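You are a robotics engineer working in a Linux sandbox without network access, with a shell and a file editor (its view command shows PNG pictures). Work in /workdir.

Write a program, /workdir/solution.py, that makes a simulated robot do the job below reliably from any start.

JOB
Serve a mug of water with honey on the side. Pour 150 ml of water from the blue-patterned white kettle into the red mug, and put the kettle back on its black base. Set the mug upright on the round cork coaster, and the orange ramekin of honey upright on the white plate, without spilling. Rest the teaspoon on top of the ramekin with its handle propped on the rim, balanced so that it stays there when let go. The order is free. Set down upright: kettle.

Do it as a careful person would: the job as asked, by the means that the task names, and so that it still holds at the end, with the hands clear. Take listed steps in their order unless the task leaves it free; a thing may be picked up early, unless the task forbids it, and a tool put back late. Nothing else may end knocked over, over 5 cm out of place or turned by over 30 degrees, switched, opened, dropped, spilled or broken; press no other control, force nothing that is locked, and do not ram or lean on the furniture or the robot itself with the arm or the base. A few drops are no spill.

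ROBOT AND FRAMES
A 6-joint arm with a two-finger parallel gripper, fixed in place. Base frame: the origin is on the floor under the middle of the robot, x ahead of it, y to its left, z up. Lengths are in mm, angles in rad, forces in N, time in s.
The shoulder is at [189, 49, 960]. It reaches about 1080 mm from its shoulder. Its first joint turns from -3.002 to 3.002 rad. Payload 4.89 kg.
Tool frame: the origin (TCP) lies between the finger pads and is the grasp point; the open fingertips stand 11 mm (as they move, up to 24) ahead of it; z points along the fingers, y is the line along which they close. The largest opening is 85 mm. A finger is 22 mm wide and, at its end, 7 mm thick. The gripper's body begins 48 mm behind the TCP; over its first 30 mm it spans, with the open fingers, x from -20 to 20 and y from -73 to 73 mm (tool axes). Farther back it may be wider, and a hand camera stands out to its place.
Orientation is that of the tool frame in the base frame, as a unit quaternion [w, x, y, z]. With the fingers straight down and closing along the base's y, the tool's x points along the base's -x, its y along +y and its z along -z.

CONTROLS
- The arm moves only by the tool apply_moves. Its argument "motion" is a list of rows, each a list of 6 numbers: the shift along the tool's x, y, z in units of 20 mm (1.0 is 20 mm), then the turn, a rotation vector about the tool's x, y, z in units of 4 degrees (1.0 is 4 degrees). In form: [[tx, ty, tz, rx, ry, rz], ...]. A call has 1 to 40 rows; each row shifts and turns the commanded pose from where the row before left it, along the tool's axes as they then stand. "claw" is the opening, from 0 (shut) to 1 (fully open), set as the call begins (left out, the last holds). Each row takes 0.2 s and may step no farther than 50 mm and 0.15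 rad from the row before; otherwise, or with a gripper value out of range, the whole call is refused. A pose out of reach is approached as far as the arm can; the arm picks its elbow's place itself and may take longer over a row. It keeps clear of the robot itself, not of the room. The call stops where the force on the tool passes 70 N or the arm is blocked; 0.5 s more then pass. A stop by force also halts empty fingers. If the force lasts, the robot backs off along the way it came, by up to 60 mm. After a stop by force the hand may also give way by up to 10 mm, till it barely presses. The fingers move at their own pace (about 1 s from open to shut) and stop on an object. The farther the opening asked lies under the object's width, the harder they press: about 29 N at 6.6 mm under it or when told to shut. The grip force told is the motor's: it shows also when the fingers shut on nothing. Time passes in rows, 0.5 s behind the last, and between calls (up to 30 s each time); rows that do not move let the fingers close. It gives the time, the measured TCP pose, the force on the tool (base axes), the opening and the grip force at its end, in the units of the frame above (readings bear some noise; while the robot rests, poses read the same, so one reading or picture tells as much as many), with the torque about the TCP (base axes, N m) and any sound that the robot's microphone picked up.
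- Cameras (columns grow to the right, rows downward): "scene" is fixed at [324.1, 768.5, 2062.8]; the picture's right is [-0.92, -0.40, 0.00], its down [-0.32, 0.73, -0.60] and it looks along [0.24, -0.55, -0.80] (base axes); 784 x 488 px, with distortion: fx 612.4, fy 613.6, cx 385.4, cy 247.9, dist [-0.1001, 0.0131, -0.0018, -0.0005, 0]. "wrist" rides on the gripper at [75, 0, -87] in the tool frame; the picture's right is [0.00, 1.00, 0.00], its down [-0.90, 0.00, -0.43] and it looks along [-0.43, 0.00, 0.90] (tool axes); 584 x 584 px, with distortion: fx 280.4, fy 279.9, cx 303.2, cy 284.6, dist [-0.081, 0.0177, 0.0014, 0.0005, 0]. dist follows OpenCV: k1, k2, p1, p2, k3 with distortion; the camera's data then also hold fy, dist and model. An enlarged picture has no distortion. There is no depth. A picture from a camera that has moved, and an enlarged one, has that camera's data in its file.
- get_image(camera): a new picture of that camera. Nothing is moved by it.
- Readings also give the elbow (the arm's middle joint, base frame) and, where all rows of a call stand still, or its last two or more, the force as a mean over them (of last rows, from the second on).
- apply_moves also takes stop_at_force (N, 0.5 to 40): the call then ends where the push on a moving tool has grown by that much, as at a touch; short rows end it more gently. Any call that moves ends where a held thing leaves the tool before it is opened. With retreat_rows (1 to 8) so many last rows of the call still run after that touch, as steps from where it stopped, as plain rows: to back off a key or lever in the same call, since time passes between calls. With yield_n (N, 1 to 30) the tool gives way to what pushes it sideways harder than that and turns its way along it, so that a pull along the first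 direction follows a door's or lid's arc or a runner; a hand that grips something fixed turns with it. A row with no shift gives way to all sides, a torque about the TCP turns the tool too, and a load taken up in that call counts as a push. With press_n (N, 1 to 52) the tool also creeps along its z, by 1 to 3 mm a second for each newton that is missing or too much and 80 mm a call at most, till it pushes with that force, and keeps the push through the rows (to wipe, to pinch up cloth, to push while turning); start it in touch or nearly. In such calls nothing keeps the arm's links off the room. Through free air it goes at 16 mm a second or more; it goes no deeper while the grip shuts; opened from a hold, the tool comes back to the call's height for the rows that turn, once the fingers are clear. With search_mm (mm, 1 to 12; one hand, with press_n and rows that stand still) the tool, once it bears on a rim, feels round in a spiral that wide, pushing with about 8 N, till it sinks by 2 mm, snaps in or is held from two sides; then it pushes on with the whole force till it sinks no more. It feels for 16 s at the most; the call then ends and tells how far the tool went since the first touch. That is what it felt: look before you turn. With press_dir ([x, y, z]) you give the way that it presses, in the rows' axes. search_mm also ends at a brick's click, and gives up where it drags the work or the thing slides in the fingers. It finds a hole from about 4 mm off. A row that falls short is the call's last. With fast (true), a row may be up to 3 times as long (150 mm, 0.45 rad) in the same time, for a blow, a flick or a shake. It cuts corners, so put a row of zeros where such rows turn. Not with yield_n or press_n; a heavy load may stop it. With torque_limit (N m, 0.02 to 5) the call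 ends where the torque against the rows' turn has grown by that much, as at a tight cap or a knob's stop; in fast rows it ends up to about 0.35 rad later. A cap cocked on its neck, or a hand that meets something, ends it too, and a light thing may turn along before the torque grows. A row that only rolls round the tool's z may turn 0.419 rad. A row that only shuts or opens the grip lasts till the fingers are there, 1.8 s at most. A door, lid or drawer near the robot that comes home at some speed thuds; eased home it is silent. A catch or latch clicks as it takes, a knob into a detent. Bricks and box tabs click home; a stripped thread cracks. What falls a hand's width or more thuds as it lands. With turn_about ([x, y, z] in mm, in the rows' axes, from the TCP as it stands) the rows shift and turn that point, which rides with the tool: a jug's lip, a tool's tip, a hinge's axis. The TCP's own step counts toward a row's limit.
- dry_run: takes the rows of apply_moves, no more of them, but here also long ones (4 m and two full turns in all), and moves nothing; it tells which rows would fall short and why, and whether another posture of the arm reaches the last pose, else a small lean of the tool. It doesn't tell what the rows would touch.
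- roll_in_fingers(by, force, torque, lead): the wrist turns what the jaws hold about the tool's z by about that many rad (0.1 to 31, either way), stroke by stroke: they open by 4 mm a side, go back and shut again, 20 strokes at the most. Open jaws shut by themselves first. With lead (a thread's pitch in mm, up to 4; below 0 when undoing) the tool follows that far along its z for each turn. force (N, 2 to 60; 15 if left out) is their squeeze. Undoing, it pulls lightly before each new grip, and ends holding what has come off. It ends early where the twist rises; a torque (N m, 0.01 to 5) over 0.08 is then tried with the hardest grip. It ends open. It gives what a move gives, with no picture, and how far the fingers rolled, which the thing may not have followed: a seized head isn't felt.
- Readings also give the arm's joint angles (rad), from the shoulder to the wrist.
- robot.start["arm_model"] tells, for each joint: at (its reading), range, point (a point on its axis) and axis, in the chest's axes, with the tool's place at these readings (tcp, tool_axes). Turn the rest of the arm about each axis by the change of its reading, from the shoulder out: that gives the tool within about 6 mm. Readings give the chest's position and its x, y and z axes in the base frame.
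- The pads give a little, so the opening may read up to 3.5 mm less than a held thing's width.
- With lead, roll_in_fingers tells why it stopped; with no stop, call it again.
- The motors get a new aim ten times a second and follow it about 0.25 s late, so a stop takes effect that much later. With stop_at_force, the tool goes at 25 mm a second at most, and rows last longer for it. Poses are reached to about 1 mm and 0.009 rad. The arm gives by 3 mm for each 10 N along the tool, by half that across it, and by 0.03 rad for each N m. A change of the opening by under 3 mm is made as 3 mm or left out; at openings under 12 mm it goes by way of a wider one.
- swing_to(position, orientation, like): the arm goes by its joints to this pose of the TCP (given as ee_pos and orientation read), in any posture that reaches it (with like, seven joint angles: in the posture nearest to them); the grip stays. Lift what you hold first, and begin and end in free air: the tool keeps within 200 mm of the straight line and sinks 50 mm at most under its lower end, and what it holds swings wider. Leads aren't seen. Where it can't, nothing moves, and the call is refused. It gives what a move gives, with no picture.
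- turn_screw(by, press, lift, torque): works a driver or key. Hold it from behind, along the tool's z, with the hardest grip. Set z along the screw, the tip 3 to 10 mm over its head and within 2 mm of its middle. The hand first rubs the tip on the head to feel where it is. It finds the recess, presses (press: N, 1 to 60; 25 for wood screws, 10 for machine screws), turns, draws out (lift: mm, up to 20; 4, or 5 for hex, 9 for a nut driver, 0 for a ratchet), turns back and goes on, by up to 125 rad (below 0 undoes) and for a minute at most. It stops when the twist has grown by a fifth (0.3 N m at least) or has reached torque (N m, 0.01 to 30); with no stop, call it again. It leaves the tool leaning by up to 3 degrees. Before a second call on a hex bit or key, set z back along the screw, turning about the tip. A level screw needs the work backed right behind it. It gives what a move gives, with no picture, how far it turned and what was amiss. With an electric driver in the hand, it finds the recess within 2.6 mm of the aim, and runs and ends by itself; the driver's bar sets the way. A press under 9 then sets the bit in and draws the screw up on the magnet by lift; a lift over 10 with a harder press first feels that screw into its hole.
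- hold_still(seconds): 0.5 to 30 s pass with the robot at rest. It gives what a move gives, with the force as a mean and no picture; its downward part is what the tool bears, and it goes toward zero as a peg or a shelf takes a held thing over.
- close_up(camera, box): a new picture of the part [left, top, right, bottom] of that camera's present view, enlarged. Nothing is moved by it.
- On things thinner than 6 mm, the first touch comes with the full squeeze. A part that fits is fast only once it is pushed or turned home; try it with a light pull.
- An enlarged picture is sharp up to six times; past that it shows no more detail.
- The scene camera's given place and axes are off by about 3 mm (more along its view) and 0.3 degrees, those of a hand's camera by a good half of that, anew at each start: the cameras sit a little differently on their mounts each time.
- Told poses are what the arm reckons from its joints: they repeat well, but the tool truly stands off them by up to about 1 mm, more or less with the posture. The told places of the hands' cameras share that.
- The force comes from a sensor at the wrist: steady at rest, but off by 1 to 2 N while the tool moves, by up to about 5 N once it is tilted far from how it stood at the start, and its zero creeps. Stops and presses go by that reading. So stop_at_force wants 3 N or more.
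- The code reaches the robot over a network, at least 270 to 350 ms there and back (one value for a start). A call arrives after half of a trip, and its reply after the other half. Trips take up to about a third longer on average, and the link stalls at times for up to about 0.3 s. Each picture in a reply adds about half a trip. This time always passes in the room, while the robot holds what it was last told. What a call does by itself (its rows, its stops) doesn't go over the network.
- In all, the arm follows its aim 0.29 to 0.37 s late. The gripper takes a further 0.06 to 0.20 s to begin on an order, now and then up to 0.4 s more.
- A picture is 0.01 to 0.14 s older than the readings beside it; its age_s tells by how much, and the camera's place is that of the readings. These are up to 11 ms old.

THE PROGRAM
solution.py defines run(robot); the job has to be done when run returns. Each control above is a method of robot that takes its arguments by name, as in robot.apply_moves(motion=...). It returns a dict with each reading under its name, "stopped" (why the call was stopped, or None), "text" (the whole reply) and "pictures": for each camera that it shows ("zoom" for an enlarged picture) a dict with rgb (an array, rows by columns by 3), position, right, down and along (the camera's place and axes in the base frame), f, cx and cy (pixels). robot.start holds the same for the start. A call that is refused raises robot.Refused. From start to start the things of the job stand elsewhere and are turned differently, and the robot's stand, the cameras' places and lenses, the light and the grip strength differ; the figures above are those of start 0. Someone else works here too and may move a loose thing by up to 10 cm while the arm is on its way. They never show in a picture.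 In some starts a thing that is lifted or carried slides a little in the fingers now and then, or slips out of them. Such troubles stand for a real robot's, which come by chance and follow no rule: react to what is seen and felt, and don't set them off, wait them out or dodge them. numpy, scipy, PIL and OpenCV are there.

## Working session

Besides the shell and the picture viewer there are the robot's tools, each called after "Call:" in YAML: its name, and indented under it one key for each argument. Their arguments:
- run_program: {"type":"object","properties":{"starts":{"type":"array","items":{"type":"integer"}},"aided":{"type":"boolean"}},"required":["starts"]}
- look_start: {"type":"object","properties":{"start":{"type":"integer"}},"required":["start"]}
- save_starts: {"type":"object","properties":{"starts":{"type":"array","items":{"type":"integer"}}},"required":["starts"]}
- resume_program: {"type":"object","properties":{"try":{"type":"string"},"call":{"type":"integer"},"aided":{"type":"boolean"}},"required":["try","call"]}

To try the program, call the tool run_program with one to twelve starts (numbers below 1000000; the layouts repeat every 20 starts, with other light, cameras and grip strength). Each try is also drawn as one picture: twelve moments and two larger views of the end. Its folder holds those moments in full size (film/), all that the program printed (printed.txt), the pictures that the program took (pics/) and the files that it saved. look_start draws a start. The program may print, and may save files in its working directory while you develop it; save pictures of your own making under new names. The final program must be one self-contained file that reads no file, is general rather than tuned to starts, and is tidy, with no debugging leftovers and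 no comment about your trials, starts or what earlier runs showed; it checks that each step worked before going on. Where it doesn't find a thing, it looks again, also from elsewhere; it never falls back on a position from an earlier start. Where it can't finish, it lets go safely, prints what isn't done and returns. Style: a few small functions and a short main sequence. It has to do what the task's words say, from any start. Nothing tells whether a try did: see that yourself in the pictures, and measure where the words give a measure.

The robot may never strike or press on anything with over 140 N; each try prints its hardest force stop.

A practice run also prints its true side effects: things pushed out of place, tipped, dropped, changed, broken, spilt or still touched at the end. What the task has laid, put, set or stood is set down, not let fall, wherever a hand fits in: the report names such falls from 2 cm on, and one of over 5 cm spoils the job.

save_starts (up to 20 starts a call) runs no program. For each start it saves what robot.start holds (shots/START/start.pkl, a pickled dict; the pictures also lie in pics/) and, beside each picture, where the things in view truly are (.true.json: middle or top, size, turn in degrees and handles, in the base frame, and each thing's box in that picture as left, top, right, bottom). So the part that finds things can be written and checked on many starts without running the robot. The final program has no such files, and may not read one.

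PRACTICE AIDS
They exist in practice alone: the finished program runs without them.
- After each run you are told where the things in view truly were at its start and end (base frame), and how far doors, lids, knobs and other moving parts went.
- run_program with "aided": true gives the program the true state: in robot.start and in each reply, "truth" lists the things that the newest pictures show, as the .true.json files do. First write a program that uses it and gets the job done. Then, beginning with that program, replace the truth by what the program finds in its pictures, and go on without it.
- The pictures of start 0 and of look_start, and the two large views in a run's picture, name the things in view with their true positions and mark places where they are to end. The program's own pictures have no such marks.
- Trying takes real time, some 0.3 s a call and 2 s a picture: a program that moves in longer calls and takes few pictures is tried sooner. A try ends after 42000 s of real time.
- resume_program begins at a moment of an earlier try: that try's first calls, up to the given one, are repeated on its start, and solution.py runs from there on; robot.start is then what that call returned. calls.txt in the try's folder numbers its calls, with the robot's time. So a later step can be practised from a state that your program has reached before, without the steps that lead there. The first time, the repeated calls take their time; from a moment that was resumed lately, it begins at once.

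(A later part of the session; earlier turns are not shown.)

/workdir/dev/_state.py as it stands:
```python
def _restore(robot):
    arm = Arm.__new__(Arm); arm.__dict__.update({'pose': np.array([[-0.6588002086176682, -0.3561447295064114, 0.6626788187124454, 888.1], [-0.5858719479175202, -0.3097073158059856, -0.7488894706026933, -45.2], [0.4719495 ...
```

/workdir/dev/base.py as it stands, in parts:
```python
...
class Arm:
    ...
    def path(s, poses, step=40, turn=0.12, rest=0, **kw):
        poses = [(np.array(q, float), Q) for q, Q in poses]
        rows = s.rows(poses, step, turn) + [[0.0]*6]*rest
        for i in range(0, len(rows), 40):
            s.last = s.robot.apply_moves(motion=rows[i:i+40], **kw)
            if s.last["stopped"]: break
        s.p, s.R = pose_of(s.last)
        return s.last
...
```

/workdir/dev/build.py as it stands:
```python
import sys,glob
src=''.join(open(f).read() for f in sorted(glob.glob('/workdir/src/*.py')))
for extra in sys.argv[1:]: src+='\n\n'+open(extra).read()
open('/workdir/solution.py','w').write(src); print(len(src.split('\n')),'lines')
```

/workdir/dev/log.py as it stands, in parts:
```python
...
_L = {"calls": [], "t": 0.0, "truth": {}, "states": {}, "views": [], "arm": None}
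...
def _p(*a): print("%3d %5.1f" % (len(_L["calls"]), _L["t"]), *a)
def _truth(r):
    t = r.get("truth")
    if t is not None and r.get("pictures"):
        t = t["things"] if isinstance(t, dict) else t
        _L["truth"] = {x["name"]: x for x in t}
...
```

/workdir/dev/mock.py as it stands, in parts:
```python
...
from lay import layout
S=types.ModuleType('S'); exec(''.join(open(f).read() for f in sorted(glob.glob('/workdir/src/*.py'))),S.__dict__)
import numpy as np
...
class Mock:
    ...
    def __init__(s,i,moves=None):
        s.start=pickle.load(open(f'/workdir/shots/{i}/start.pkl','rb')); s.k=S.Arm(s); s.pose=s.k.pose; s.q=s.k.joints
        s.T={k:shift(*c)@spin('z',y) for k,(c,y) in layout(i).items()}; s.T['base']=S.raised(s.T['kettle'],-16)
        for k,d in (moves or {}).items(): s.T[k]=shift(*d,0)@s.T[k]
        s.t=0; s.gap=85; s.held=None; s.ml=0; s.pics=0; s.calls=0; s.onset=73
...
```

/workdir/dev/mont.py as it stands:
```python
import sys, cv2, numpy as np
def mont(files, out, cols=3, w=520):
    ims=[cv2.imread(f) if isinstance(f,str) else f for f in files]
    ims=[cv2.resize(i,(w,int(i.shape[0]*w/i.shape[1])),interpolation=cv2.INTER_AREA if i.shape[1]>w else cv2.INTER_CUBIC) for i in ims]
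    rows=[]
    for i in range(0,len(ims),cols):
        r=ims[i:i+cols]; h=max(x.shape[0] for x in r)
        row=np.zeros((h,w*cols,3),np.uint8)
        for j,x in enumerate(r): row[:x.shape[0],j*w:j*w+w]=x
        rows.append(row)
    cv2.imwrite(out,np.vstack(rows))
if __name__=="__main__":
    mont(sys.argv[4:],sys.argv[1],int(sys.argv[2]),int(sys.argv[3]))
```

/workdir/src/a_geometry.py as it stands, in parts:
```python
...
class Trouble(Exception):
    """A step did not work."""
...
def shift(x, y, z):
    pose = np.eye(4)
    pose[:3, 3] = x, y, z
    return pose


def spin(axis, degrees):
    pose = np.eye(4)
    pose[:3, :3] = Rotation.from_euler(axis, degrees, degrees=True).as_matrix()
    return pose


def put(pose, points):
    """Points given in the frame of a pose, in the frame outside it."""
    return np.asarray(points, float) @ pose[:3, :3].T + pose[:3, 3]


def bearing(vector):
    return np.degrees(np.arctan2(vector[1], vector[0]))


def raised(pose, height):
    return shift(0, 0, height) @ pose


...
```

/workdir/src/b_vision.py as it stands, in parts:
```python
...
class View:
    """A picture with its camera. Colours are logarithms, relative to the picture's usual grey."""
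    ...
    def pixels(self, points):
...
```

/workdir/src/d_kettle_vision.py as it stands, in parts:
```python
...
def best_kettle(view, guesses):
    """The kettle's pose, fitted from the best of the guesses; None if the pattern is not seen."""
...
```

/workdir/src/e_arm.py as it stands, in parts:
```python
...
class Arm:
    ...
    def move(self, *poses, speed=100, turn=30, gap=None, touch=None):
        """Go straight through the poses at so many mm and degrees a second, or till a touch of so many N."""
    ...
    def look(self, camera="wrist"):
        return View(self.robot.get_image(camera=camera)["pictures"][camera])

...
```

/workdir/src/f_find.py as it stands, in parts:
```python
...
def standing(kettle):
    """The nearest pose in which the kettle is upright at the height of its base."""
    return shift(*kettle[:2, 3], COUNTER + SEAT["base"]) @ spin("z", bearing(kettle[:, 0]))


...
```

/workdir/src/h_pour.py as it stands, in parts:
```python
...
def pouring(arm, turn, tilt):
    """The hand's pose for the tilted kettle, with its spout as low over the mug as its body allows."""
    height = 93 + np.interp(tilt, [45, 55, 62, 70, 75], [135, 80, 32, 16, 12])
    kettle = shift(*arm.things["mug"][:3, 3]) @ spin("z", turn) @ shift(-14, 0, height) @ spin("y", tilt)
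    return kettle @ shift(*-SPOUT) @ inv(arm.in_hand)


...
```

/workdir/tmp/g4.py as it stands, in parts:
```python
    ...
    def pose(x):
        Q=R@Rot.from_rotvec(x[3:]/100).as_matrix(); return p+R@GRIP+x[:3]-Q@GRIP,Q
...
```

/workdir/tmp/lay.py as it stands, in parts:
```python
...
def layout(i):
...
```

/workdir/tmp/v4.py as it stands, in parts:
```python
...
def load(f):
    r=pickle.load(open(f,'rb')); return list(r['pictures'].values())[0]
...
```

```bash
cd /workdir; cat > dev/g1.py <<'EOF'
def _grip(kettle, x, z, phi, depth, askew=5, lean=0):
    return kettle @ shift(x, 0, z) @ spin("z", askew) @ spin("x", -lean) @ spin("y", phi) @ spin("x", 90) @ spin("z", 180) @ shift(0, 0, -depth)
def _see(arm, tag):
    _p("--", tag)
    k = best_kettle(arm.look(), [arm.pose @ spin("z", turn) @ arm.in_hand for turn in (0, 10, -10)])
    h = inv(k) @ arm.pose
    if k is None or norm(h[:3, 3] - inv(arm.in_hand)[:3, 3]) > 25 or abs(bearing(h[:, 2]) + 90) > 25: raise Trouble("lost")
    arm.in_hand = inv(arm.pose) @ k
    return k
def _main(robot):
    arm = _restore(robot); kettle = arm.things["kettle"]
    grip = _grip(kettle, -122, 100, 42, 4)
    arm.move(grip @ shift(0, 0, -45), gap=54); arm.move(grip, touch=8)
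    arm.grip(0); arm.in_hand = inv(arm.pose) @ kettle; _see(arm, "shut")
    arm.move(raised(arm.pose, 45), speed=20); k = _see(arm, "lifted")
    for d in (6, -12, 12, -6):
        k = arm.pose @ arm.in_hand
        arm.move(k @ spin("z", d) @ inv(arm.in_hand), speed=70, turn=15); _see(arm, "yaw %d" % d)
    for d in (10, -20, 10):
        arm.move(arm.pose @ arm.in_hand @ shift(0, 0, 100) @ spin("x", d) @ shift(0, 0, -100) @ inv(arm.in_hand), speed=70, turn=15); _see(arm, "lean %d" % d)
    def at(t): return shift(760, 200, 1080) @ spin("z", 90) @ spin("y", t) @ shift(0, 0, -90) @ inv(arm.in_hand)
    arm.move(raised(arm.pose, 30), at(0), speed=120, turn=18); _see(arm, "out")
    for t in (30, 48, 58, 66, 72, 78, 82, 60, 30, 0, 0):
        arm.move(at(t), speed=70, turn=15); _see(arm, "tilt %d" % t)
EOF
python3 dev/build.py dev/log.py dev/_state.py dev/g1.py
```

```text
1047 lines
```

Call:
resume_program:
  try: "runs/010_start0"
  call: 51
  aided: true

```text
start 0: the program ran to its end; ended at 125 s after 17 calls; force stops 0; side effects: kettle tipped; teaspoon lies in ramekin, not on its rim; kettle is still touched; picture: runs/011_start0/film.png
truly, at the start (base frame, mm): ceramic kettle middle [1028.0, -40.0, 1020.0], turned -143.0 degrees; mug middle [597.0, 351.0, 962.0], turned 81.0 degrees; cork coaster middle [509.0, 55.0, 918.0], turned 27.0 degrees; ramekin middle [555.0, -141.0, 936.0], turned -142.0 degrees; side plate middle [594.0, -349.0, 927.0], turned 59.0 degrees; teaspoon middle [453.0, -101.0, 919.0], turned 147.0 degrees; faucet spout middle [358.0, -722.0, 1248.0], turned to 0.0 degrees (shut -35.0, open 70.0)
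truly, at the end (base frame, mm): ceramic kettle middle [1048.0, -117.0, 1052.0], turned 176.0 degrees; mug middle [706.0, 313.0, 962.0], turned 75.0 degrees; kettle base top [1034.0, -35.0, 932.0], turned -136.0 degrees; cork coaster middle [509.0, 55.0, 918.0], turned 27.0 degrees; ramekin middle [597.0, -348.0, 941.0], turned -162.0 degrees; side plate middle [594.0, -349.0, 927.0], turned 59.0 degrees; kettle lid middle [1062.0, -179.0, 1119.0], turned to -0.0 degrees (shut 0.0, open 82.0); kettle base middle [1034.0, -35.0, 926.0], turned -144.0 degrees; kettle base cord middle [1079.0, 149.0, 952.0]; kettle base plug middle [1089.0, 212.0, 1100.0], turned -45.0 degrees
truly, parts that move: faucet spout turns from -35 (shut) to 70 (open) degrees: 0 at the start, 0 to 0 on the way, 0 at the end; pan drawer slides from 0 (shut) to 450 (open) mm: 0 at the start, 0 to 0 on the way, 0 at the end; kettle lid turns from 0 (shut) to 82 (open) degrees: -0 at the start, -0 to -0 on the way, -0 at the end; sink light switch turns from 0 (shut) to 40 (open) degrees: 40 at the start, 40 to 40 on the way, 40 at the end
  3 104.3     apply_moves  None [932.2, -106.1, 1031.2] F [2.4, 1.8, -0.1] gap 54.0 0.0 []
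  4 106.9     apply_moves  None [932.1, -106.3, 1029.1] F [0.3, 1.4, -1.3] gap 33.3 28.8 []
  4 106.9 -- shut
  5 106.9 kettle [1028.7  -34.2  931.5] tilt 0.8 beta 39.6 tcp [-120.4    7.3   97.5] phi 44.7 psi 2.1 lean -0.7 gap 33.3 share 0.98 err c [-2.6 -0.2 -0.5] h [-1.1 -2.4  0.5] tilt 1
  6 110.9 -- lifted
  7 110.9 kettle [1028.5  -30.7  982.4] tilt 2.4 beta 40.7 tcp [-120.1    7.3   97.2] phi 44.3 psi 1.1 lean -1.0 gap 33.3 share 1.00 err c [-2.4  0.5  0.1] h [-0.9 -2.2  0.9] tilt 3
  8 113.8 -- yaw 6
  9 113.8 kettle [1026.5  -29.   983.8] tilt 2.3 beta 48.1 tcp [-119.3    7.    97.2] phi 44.4 psi -0.2 lean -1.1 gap 33.3 share 0.99 err c [-2.4 -0.1 -0.6] h [-1.3 -2.5  0.9] tilt 3
 10 116.2 -- yaw -12
 11 116.2 kettle [1026.4  -30.9  983. ] tilt 2.4 beta 35.3 tcp [-119.2    7.8   97. ] phi 44.0 psi 0.7 lean -0.9 gap 33.3 share 0.99 err c [-4.2  1.7 -0.2] h [-1.4 -3.1  1.7] tilt 3
 12 119.1 -- yaw 12
 13 119.1 kettle [1024.   -27.4  983.8] tilt 2.5 beta 48.8 tcp [-119.1    6.5   97.3] phi 44.3 psi -1.1 lean -1.5 gap 33.3 share 0.99 err c [-3.1  0.  -0.6] h [-0.9 -2.5  0.9] tilt 3
 14 121.5 -- yaw -6
 15 121.5 kettle [1026.8  -31.7  983.6] tilt 2.1 beta 40.8 tcp [-119.3    6.9   96.3] phi 43.7 psi 0.9 lean -1.2 gap 33.3 share 1.00 err c [-2.6  0.8 -0.7] h [-0.9 -2.9  1.9] tilt 3
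 16 124.1 -- lean 10
 17 124.1 kettle [1036.9  -65.7 1040.1] tilt 34.2 beta 8.8 tcp [-73.2 -29.6  92.8] phi 70.7 psi 20.3 lean 32.8 gap 20.7 share 0.97 err c [-66.3  52.8  58.2] h [-64.8  37.2 -28. ] tilt 42
Traceback (most recent call last):
  File "solution.py", line 1014, in run
    try: globals().get("_main", _run)(_Robot(robot))
         ~~~~~~~~~~~~~~~~~~~~~~~~~~~~^^^^^^^^^^^^^^^
  File "solution.py", line 1042, in _main
    arm.move(arm.pose @ arm.in_hand @ shift(0, 0, 100) @ spin("x", d) @ shift(0, 0, -100) @ inv(arm.in_hand), speed=70, turn=15); _see(arm, "lean %d" % d)
                                                                                                                                  ~~~~^^^^^^^^^^^^^^^^^^^^
  File "solution.py", line 1029, in _see
    if k is None or norm(h[:3, 3] - inv(arm.in_hand)[:3, 3]) > 25 or abs(bearing(h[:, 2]) + 90) > 25: raise Trouble("lost")
                                                                                                      ^^^^^^^^^^^^^^^^^^^^^
<run_path>.Trouble: lost
```

```bash
cd /workdir; python3 - <<'EOF'
import pickle,glob,numpy as np
np.set_printoptions(suppress=True,precision=2,linewidth=200)
for d in ('008_start0','008_start6','008_start8','008_start9','009_start0'):
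    for f in sorted(glob.glob(f'runs/{d}/h*.pkl'),key=lambda s:int(s.split('/h')[1][:-4]))[:11]:
        r=pickle.load(open(f,'rb')); print(d,f[-7:],r['time'],np.array(r['joint angles']),r['ee_pos'],r['finger_gap'])
L=pickle.load(open('runs/011_start0/log.pkl','rb'))
for n,kw,r in L['calls']:
    print(n,r['time'],r.get('ee_pos'),r.get('force'),r.get('ft_torque'),r.get('finger_gap'))
print(L['calls'][-2][2]['text'])
print(pickle.load(open('shots/0/start.pkl','rb'))['arm_model']['range'])
EOF
python3 dev/mont.py tmp/m.png 3 500 runs/011_start0/pics/*_wrist.png; ls runs/011_start0/pics
```

```text
067_wrist.json
067_wrist.png
073_wrist.json
073_wrist.png
076_wrist.json
076_wrist.png
078_wrist.json
078_wrist.png
080_wrist.json
080_wrist.png
083_wrist.json
083_wrist.png
085_wrist.json
085_wrist.png
087_wrist.json
087_wrist.pngTraceback (most recent call last):
  File "<stdin>", line 5, in <module>
KeyError: 'time'
```

View /workdir/runs/011_start0/film.png

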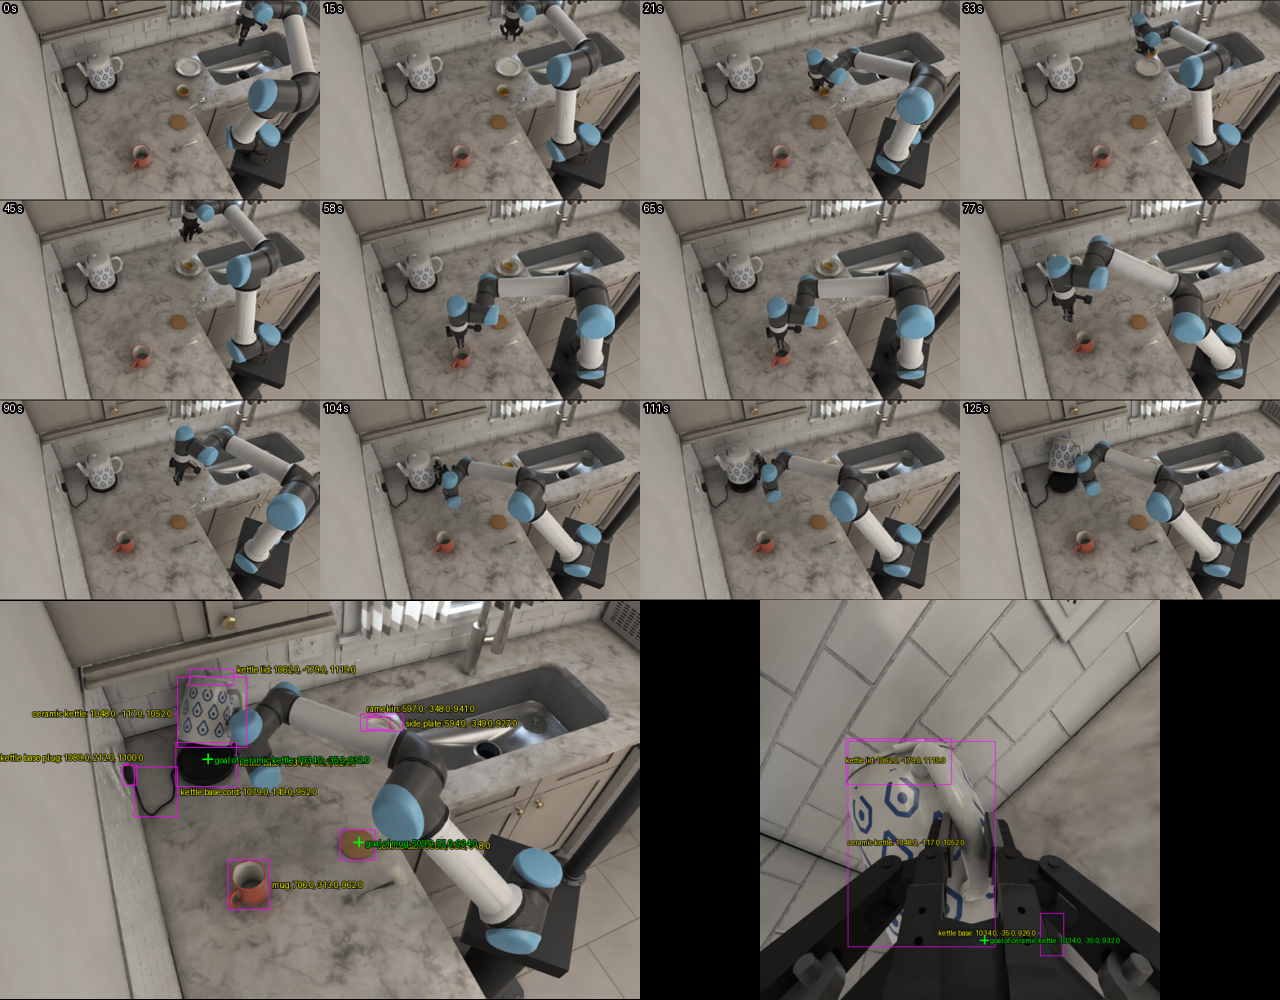

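```bash
cd /workdir; python3 - <<'EOF'
import pickle,glob,numpy as np
from scipy.spatial.transform import Rotation as R
np.set_printoptions(suppress=True,precision=2,linewidth=200)
L=pickle.load(open('runs/011_start0/log.pkl','rb'))
for n,kw,r in L['calls']:
    if 'time' in r: print(n,r['time'],r.get('ee_pos'),r.get('force'),r.get('ft_torque'),r.get('finger_gap'),np.array(r['joint angles']))
print(L['calls'][-2][2]['text'])
print(L['calls'][-1][2]['text'])
print(pickle.load(open('shots/0/start.pkl','rb'))['arm_model']['range'])
EOF
```

```text
hold_still 99.8 [888.2, -45.3, 1001.7] [1.8, 1.6, 0.3] [0.0, 0.05, -0.3] 44.8 [ 0.    0.81  0.    1.16  0.39 -2.42  1.08]
apply_moves 101.5 [903.6, -73.4, 1030.4] [2.5, 1.8, -0.2] [-0.05, 0.0, -0.39] 54.0 [-0.04  0.81  0.    1.09  0.33 -2.37  0.83]
apply_moves 104.3 [932.2, -106.1, 1031.2] [2.4, 1.8, -0.1] [-0.04, 0.02, -0.39] 54.0 [-0.08  0.87  0.    0.97  0.27 -2.33  0.84]
apply_moves 106.9 [932.1, -106.3, 1029.1] [0.3, 1.4, -1.3] [-0.96, 1.23, -0.38] 33.3 [-0.08  0.87  0.    0.97  0.27 -2.33  0.79]
apply_moves 110.9 [931.7, -107.4, 1075.5] [2.6, 1.9, -15.3] [-1.15, 1.29, -0.39] 33.3 [-0.09  0.84  0.    0.91  0.17 -2.33  0.84]
apply_moves 113.8 [940.0, -116.5, 1076.4] [1.7, 2.4, -14.7] [-1.25, 1.2, -0.37] 33.3 [-0.13  0.8   0.    0.98  0.22 -2.18  0.83]
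apply_moves 116.2 [924.3, -97.3, 1077.1] [2.7, 1.6, -14.9] [-0.93, 1.46, -0.39] 33.3 [-0.05  0.89  0.    0.81  0.09 -2.47  0.85]
apply_moves 119.1 [939.7, -116.6, 1076.6] [2.0, 1.8, -14.9] [-1.25, 1.16, -0.32] 33.3 [-0.13  0.8   0.    0.98  0.21 -2.18  0.83]
apply_moves 121.5 [931.4, -107.9, 1076.5] [2.3, 1.6, -14.6] [-1.08, 1.34, -0.35] 33.3 [-0.09  0.83  0.    0.91  0.17 -2.33  0.84]
apply_moves 124.1 [929.8, -106.7, 1081.3] [1.0, 3.2, -4.8] [-0.42, 0.59, -0.12] 20.7 [-0.09  0.9   0.    0.68 -0.23 -2.3   0.99]
time: 124.1
ee_pos: [929.8, -106.7, 1081.3]
orientation: [0.003, 0.518, -0.566, 0.641]
force: [1.0, 3.2, -4.8]
ft_torque: [-0.42, 0.59, -0.12]
finger_gap: 20.7
finger_force: 28.6
joint angles: [-0.091, 0.897, 0.0, 0.682, -0.232, -2.299, 0.988]
elbow: [391.0, -23.1, 1225.1]
joints allow a turn about the tool's z of: [1.92, -4.014]
chest position: [0.1, -0.1, 960.0]
chest axes: [[1.0, 0.0, -0.0001], [0.0, 1.0, -0.0001], [0.0001, 0.0001, 1.0]]
taken
[[-2.96706, 2.96706], [-1.65806, 1.95477], [0.0, 0.0], [0.03491, 2.86234], [-1.15192, 4.76475], [-2.96706, 2.96706], [-3.05433, 3.05433]]
```

```bash
cd /workdir; cat > dev/g0.py <<'EOF'
def _grip(kettle, x, z, phi, depth, askew=5, lean=0):
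    return kettle @ shift(x, 0, z) @ spin("z", askew) @ spin("x", -lean) @ spin("y", phi) @ spin("x", 90) @ spin("z", 180) @ shift(0, 0, -depth)
def _see(arm, tag):
    _p("--", tag, "hand lean %.1f" % -np.degrees(np.arcsin(arm.pose[2, 2])), [c[2] for c in _L["calls"] if "force" in c[2]][-1]["force"], [c[2] for c in _L["calls"] if "force" in c[2]][-1]["ft_torque"])
    k = best_kettle(arm.look(), [arm.pose @ spin("z", turn) @ arm.in_hand for turn in (0, 10, -10, 22, -22)])
    h = inv(k) @ arm.pose
    if k is None or norm(h[:3, 3] - inv(arm.in_hand)[:3, 3]) > 25 or abs(bearing(h[:, 2]) + 90) > 25: raise Trouble("lost")
    arm.in_hand = inv(arm.pose) @ k
    return k
def _lean(arm, d):
    axis = np.cross([0, 0, 1], arm.pose[:3, 2]); goal = arm.pose.copy()
    goal[:3, :3] = Rotation.from_rotvec(axis / norm(axis) * np.radians(d)).as_matrix() @ goal[:3, :3]
    arm.move(goal, turn=8); _see(arm, "lean %d" % d)
def _level(arm, kettle):
    hand = kettle @ inv(arm.in_hand); axis = np.cross([0, 0, 1], hand[:3, 2])
    hand[:3, :3] = Rotation.from_rotvec(axis / norm(axis) * np.arcsin(hand[2, 2])).as_matrix() @ hand[:3, :3]
    return shift(*(put(kettle, [0, 0, 90]) - put(hand @ arm.in_hand, [0, 0, 90]))) @ hand
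def _trial(robot, x, z, phi, gap, depth, leans):
    arm = _restore(robot); kettle = arm.things["kettle"]
    grip = _grip(kettle, x, z, phi, depth)
    arm.move(grip @ shift(0, 0, -45), gap=gap); arm.move(grip, touch=8)
    arm.grip(0); arm.in_hand = inv(arm.pose) @ kettle; _see(arm, "shut")
    arm.move(raised(arm.pose, 45), speed=20); k = _see(arm, "lifted")
    for d in leans: _lean(arm, d)
    def at(t): return _level(arm, shift(760, 160, 1090) @ spin("z", 90) @ spin("y", t) @ shift(0, 0, -90))
    arm.move(_level(arm, shift(-20, 20, 70) @ standing(k) @ shift(0, 0, 90) @ spin("y", 30) @ shift(0, 0, -90)), speed=70, turn=15); _see(arm, "tilt 30")
    arm.move(at(45), speed=120, turn=18); _see(arm, "out")
    for d in (5, 5, -20, 10): _lean(arm, d)
    for t in (52, 58, 62, 66, 70, 73, 76, 79, 82):
        arm.move(_level(arm, pouring(arm, 90, t) @ arm.in_hand), speed=70, turn=15); _see(arm, "tilt %d" % t)
    for t in (62, 48):
        arm.move(_level(arm, pouring(arm, 90, t) @ arm.in_hand), speed=70, turn=15); _see(arm, "tilt %d" % t)
    for t in (35, 20, 10, 0, 0):
        arm.move(at(t), speed=70, turn=15); _see(arm, "tilt %d" % t)
EOF
cat > dev/g1.py <<'EOF'
def _main(robot): _trial(robot, -122, 116, 55, 54, 2, (2, 2, -4, -3, -3, 6))
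EOF
python3 dev/build.py dev/log.py dev/_state.py dev/g0.py dev/g1.py
```

```text
1060 lines
```

Call:
resume_program:
  try: "runs/010_start0"
  call: 51
  aided: true

```text
start 0: the program ran to its end; ended at 148 s after 31 calls; force stops 0; side effects: kettle tipped; teaspoon lies in ramekin, not on its rim; kettle is still touched; picture: runs/012_start0/film.png
truly, at the start (base frame, mm): ceramic kettle middle [1028.0, -40.0, 1020.0], turned -143.0 degrees; mug middle [597.0, 351.0, 962.0], turned 81.0 degrees; cork coaster middle [509.0, 55.0, 918.0], turned 27.0 degrees; ramekin middle [555.0, -141.0, 936.0], turned -142.0 degrees; side plate middle [594.0, -349.0, 927.0], turned 59.0 degrees; teaspoon middle [453.0, -101.0, 919.0], turned 147.0 degrees; faucet spout middle [358.0, -722.0, 1248.0], turned to 0.0 degrees (shut -35.0, open 70.0)
truly, at the end (base frame, mm): ceramic kettle middle [761.0, 167.0, 1102.0], turned -91.0 degrees; mug middle [706.0, 313.0, 962.0], turned 75.0 degrees; kettle base top [1034.0, -35.0, 932.0], turned -135.0 degrees; cork coaster middle [509.0, 55.0, 918.0], turned 27.0 degrees; side plate middle [594.0, -349.0, 927.0], turned 59.0 degrees; teaspoon middle [453.0, -101.0, 919.0], turned 147.0 degrees; kettle lid middle [764.0, 229.0, 1171.0], turned to -0.0 degrees (shut 0.0, open 82.0); kettle base plug middle [1089.0, 212.0, 1100.0], turned -45.0 degrees; kettle base cord middle [1078.0, 149.0, 952.0]; kettle base middle [1034.0, -35.0, 926.0], turned -143.0 degrees; cake fork middle [431.0, 177.0, 919.0], turned -45.0 degrees
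truly, parts that move: faucet spout turns from -35 (shut) to 70 (open) degrees: 0 at the start, 0 to 0 on the way, 0 at the end; kettle lid turns from 0 (shut) to 82 (open) degrees: -0 at the start, -0 to -0 on the way, -0 at the end; sink light switch turns from 0 (shut) to 40 (open) degrees: 40 at the start, 40 to 40 on the way, 40 at the end
2.2, 1.9, -15.5] [-0.91, 0.82, -0.39]
 21 129.6 kettle [ 974.7  -33.6 1015.2] tilt 28.3 beta 39.8 tcp [-119.9    1.2  113.6] phi 54.0 psi 1.5 lean -1.7 gap 38.1 share 1.00 err c [-1.   0.2  1.6] h [-1.7 -1.5  1.9] tilt 29
 22 135.1 -- out hand lean 0.5 [1.0, 2.5, -15.0] [-0.88, -0.15, -0.3]
 23 135.1 kettle [ 756.1  111.3 1029.2] tilt 40.8 beta -269.2 tcp [-121.     2.5  109.8] phi 59.0 psi 0.6 lean -2.1 gap 31.8 share 1.00 err c [-1.5 -0.4  0.7] h [ 0.5 -0.5  2.2] tilt 40
 24 137.6 -- lean 5 hand lean 6.0 [0.7, 1.8, -15.3] [-0.94, -0.18, -0.2]
 25 137.6 kettle [ 755.7  111.7 1029.5] tilt 40.7 beta 88.2 tcp [-121.5    2.7  109.8] phi 59.4 psi 5.6 lean 0.1 gap 31.4 share 1.00 err c [-0.8 -0.3  1.2] h [ 0.8 -0.8  2.5] tilt 40
 26 140.1 -- lean 5 hand lean 10.8 [0.5, 2.3, -14.7] [-0.97, -0.09, -0.28]
 27 140.1 kettle [ 755.5  116.7 1028.8] tilt 38.7 beta 85.4 tcp [-121.5    2.   110.9] phi 61.5 psi 10.5 lean 2.2 gap 31.1 share 0.98 err c [0.7 1.9 2.2] h [-0.3 -2.   0.9] tilt 40
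 28 144.4 -- lean -20 hand lean -8.9 [0.7, 2.8, -15.2] [-0.89, -0.19, -0.34]
 29 144.4 kettle [ 806.7  198.  1088.9] tilt 35.1 beta -251.7 tcp [-117.6   12.7  101.5] phi 92.3 psi -10.3 lean 25.4 gap 30.7 share 0.98 err c [-1.7 32.  60.1] h [ 1.6 -3.8 14.4] tilt 39
 30 147.6 -- lean 10 hand lean 0.7 [0.5, 2.9, -15.1] [-0.95, -0.14, -0.38]
 31 147.6 kettle [ 755.2  180.5 1089.6] tilt 31.8 beta -229.8 tcp [-111.9   15.9   75.1] phi 90.7 psi -30.8 lean 31.3 gap 30.7 share 0.98 err c [-48.5  18.7  65.8] h [-5.5  2.9 40.8] tilt 39
Traceback (most recent call last):
  File "solution.py", line 1014, in run
    try: globals().get("_main", _run)(_Robot(robot))
         ~~~~~~~~~~~~~~~~~~~~~~~~~~~~^^^^^^^^^^^^^^^
  File "solution.py", line 1059, in _main
    def _main(robot): _trial(robot, -122, 116, 55, 54, 2, (2, 2, -4, -3, -3, 6))
                      ~~~~~~^^^^^^^^^^^^^^^^^^^^^^^^^^^^^^^^^^^^^^^^^^^^^^^^^^^^
  File "solution.py", line 1050, in _trial
    for d in (5, 5, -20, 10): _lean(arm, d)
                              ~~~~~^^^^^^^^
  File "solution.py", line 1035, in _lean
    arm.move(goal, turn=8); _see(arm, "lean %d" % d)
                            ~~~~^^^^^^^^^^^^^^^^^^^^
  File "solution.py", line 1029, in _see
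    if k is None or norm(h[:3, 3] - inv(arm.in_hand)[:3, 3]) > 25 or abs(bearing(h[:, 2]) + 90) > 25: raise Trouble("lost")
                                                                                                      ^^^^^^^^^^^^^^^^^^^^^
<run_path>.Trouble: lost
```

```bash
cd /workdir; cut -c1-190 runs/012_start0/printed.txt | head -24
```

```text
  3 104.7     apply_moves  None [934.9, -108.4, 1047.3] F [2.0, 2.1, -0.2] gap 54.0 0.1 []
  4 108.2     apply_moves  None [934.8, -108.0, 1046.4] F [1.0, 2.2, -1.6] gap 35.9 28.7 []
  4 108.2 -- shut hand lean -0.0 [1.0, 2.2, -1.6] [-0.91, 0.99, -0.36]
  5 108.2 kettle [1032.5  -36.5  931.4] tilt 0.2 beta 37.0 tcp [-120.7    1.7  115.4] phi 57.2 psi 4.7 lean -0.0 gap 35.9 share 1.00 err c [-0.9 -0.6  0.4] h [-2.1 -1.3  0. ] tilt 0
  6 112.4 -- lifted hand lean 0.0 [2.4, 1.9, -14.4] [-1.08, 1.28, -0.39]
  7 112.4 kettle [1028.2  -32.5  978.4] tilt 1.5 beta 38.6 tcp [-120.7    1.5  115. ] phi 56.0 psi 3.3 lean -1.3 gap 36.6 share 1.00 err c [-0.3 -0.8  0.3] h [-2.2 -0.9 -0.1] tilt 1
  8 114.5 -- lean 2 hand lean 2.2 [2.4, 1.8, -14.8] [-1.07, 1.36, -0.38]
  9 114.5 kettle [1030.1  -36.9  977.2] tilt 2.3 beta 35.8 tcp [-120.5    2.2  114.6] phi 55.2 psi 6.0 lean -0.0 gap 37.4 share 1.00 err c [-2.2 -0.6  0.1] h [-2.2 -2.1  1. ] tilt 2
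 10 116.6 -- lean 2 hand lean 4.0 [1.9, 1.5, -14.7] [-1.04, 1.37, -0.3]
 11 116.6 kettle [1031.4  -39.8  976.1] tilt 3.2 beta 33.7 tcp [-121.1    2.4  115. ] phi 54.9 psi 8.2 lean 0.8 gap 37.4 share 1.00 err c [-0.7 -0.1  0. ] h [-0.7 -1.4 -0.1] tilt 3
 12 118.9 -- lean -4 hand lean -0.1 [2.1, 1.9, -14.5] [-1.09, 1.3, -0.33]
 13 118.9 kettle [1026.3  -33.3  976.3] tilt 1.7 beta 38.5 tcp [-121.2    1.4  114.3] phi 54.7 psi 3.5 lean -1.7 gap 37.7 share 1.00 err c [-0.6 -0.8  0.3] h [-2.2 -0.4  0.4] tilt 2
 14 121.1 -- lean -3 hand lean -2.7 [2.3, 2.0, -14.7] [-1.15, 1.21, -0.34]
 15 121.1 kettle [1021.4  -30.3  975.2] tilt 1.6 beta 41.7 tcp [-120.6    1.1  113.4] phi 53.6 psi 0.2 lean -3.5 gap 37.7 share 1.00 err c [-1.  -1.1 -0.7] h [-2.2 -1.2  1.2] tilt 1
 16 123.3 -- lean -3 hand lean -6.2 [1.8, 2.4, -14.6] [-1.22, 1.12, -0.31]
 17 123.3 kettle [1043.1  -17.1  995.2] tilt 13.5 beta 47.7 tcp [-122.2    3.2  121.2] phi 66.0 psi -6.2 lean 1.8 gap 38.1 share 0.99 err c [ 4.2  3.  16.6] h [ 2.6 -0.6 -7.5] tilt 2
 18 125.8 -- lean 6 hand lean 0.4 [2.2, 1.8, -14.5] [-1.09, 1.28, -0.37]
 19 125.8 kettle [1024.2  -34.9  974.5] tilt 2.5 beta 38.8 tcp [-120.3    2.3  114.1] phi 53.3 psi 2.9 lean -1.6 gap 38.1 share 1.00 err c [-2.1  0.2 -0.5] h [-1.7 -2.7  0.8] tilt 2
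 20 129.6 -- tilt 30 hand lean -0.4 [2.2, 1.9, -15.5] [-0.91, 0.82, -0.39]
 21 129.6 kettle [ 974.7  -33.6 1015.2] tilt 28.3 beta 39.8 tcp [-119.9    1.2  113.6] phi 54.0 psi 1.5 lean -1.7 gap 38.1 share 1.00 err c [-1.   0.2  1.6] h [-1.7 -1.5  1.9] tilt 29
 22 135.1 -- out hand lean 0.5 [1.0, 2.5, -15.0] [-0.88, -0.15, -0.3]
 23 135.1 kettle [ 756.1  111.3 1029.2] tilt 40.8 beta -269.2 tcp [-121.     2.5  109.8] phi 59.0 psi 0.6 lean -2.1 gap 31.8 share 1.00 err c [-1.5 -0.4  0.7] h [ 0.5 -0.5  2.2] tilt 40
 24 137.6 -- lean 5 hand lean 6.0 [0.7, 1.8, -15.3] [-0.94, -0.18, -0.2]
 25 137.6 kettle [ 755.7  111.7 1029.5] tilt 40.7 beta 88.2 tcp [-121.5    2.7  109.8] phi 59.4 psi 5.6 lean 0.1 gap 31.4 share 1.00 err c [-0.8 -0.3  1.2] h [ 0.8 -0.8  2.5] tilt 40
```

```bash
cd /workdir; ls runs/012_start0/pics/*.png | wc -l; python3 dev/mont.py tmp/m.png 4 420 $(ls runs/012_start0/pics/*_wrist.png | sed -n '2p;3p;5p;8p;10p;11p;13p;14p')
```

```text
15
```

View /workdir/tmp/m.png

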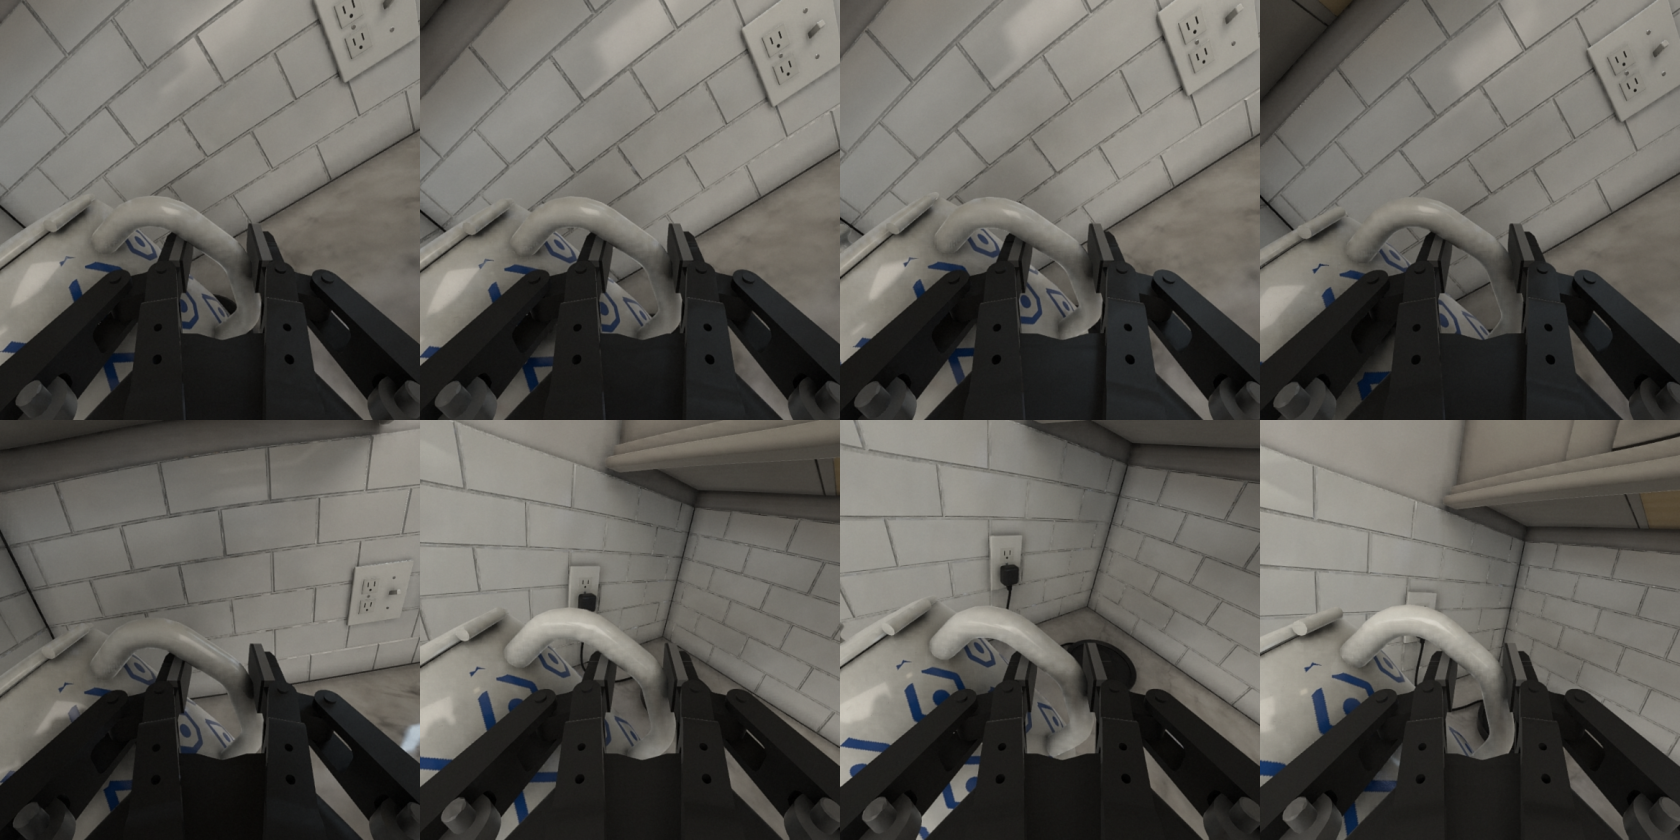

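```bash
cd /workdir; python3 - <<'EOF'
import sys,pickle,glob,types
sys.path.insert(0,'tmp'); from lay import layout
S=types.ModuleType('S'); exec(''.join(open(f).read() for f in sorted(glob.glob('/workdir/src/*.py'))),S.__dict__)
import numpy as np
np.set_printoptions(suppress=True,precision=0,linewidth=200)
import os
for i in sorted(int(d) for d in os.listdir('shots')):
    st=pickle.load(open(f'shots/{i}/start.pkl','rb')); v=S.View(st['pictures']['scene']); K=layout(i%20)['kettle'][0]
    room=S.shift(K[0],K[1],0)@S.spin('z',45); m=S.put(room,[0,470,1008]); d=v.eye-m
    print(i,v.eye,'room',S.put(np.linalg.inv(room),v.eye),'dep %.1f'%np.degrees(np.arcsin(d[2]/np.linalg.norm(d))),'bear %.0f'%S.bearing(d),'dist %.0f'%np.linalg.norm(d),'f %.0f'%v.focal[0],v.pixels(m),v.colour.shape)
EOF
```

```text
0 [ 324.  768. 2063.] room [  68. 1070. 2063.] dep 60.2 bear 129 dist 1216 f 612 [306. 335.] (488, 784, 3)
1 [ 121. -511. 1762.] room [-982.  359. 1762.] dep 37.3 bear -129 dist 1242 f 598 [306. 165.] (488, 784, 3)
2 [ 352.  668. 1719.] room [ -34.  979. 1719.] dep 54.3 bear 139 dist 875 f 546 [257. 377.] (488, 784, 3)
3 [ 208. -413. 1832.] room [-900.  267. 1832.] dep 41.8 bear -122 dist 1237 f 515 [336. 130.] (488, 784, 3)
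4 [ 526. -785. 1643.] room [-939. -121. 1643.] dep 29.8 bear -103 dist 1279 f 518 [328. 123.] (488, 784, 3)
5 [ 228.  849. 1962.] room [   6. 1245. 1962.] dep 50.9 bear 135 dist 1229 f 612 [294. 368.] (488, 784, 3)
6 [  15. -927. 1802.] room [-1351.   140.  1802.] dep 29.7 bear -121 dist 1601 f 612 [317. 162.] (488, 784, 3)
7 [ 390.  514. 1748.] room [-116.  894. 1748.] dep 59.3 bear 150 dist 861 f 600 [219. 428.] (488, 784, 3)
8 [ 261. -609. 1804.] room [-951.  140. 1804.] dep 38.3 bear -116 dist 1283 f 507 [330. 105.] (488, 784, 3)
9 [ 595.  496. 1898.] room [  16.  736. 1898.] dep 73.3 bear 132 dist 929 f 437 [320. 349.] (488, 784, 3)
10 [ 328.  864. 1635.] room [  36. 1085. 1635.] dep 45.5 bear 132 dist 879 f 612 [277. 384.] (488, 784, 3)
11 [ -71.  686. 1889.] room [-271. 1291. 1889.] dep 45.6 bear 153 dist 1234 f 612 [256. 326.] (488, 784, 3)
12 [ 635.  583. 1892.] room [ 105.  768. 1892.] dep 70.3 bear 116 dist 939 f 515 [329. 404.] (488, 784, 3)
13 [ 486. -757. 1661.] room [-897. -123. 1661.] dep 31.3 bear -102 dist 1258 f 534 [391.  98.] (488, 784, 3)
14 [ 312.  600. 1731.] room [-160.  960. 1731.] dep 54.5 bear 153 dist 888 f 612 [228. 417.] (488, 784, 3)
15 [ 315. -526. 1708.] room [-954.  161. 1708.] dep 34.9 bear -117 dist 1223 f 554 [329. 131.] (488, 784, 3)
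16 [ 359. -670. 1685.] room [-976.   78. 1685.] dep 32.8 bear -113 dist 1251 f 523 [334. 134.] (488, 784, 3)
17 [ 428.  665. 1664.] room [  68.  924. 1664.] dep 55.0 bear 126 dist 801 f 612 [275. 425.] (488, 784, 3)
18 [ 366. -523. 1806.] room [-817.  177. 1806.] dep 42.6 bear -115 dist 1179 f 463 [359. 123.] (488, 784, 3)
19 [ 318.  560. 1715.] room [-184.  927. 1715.] dep 55.1 bear 157 dist 862 f 611 [193. 423.] (488, 784, 3)
```

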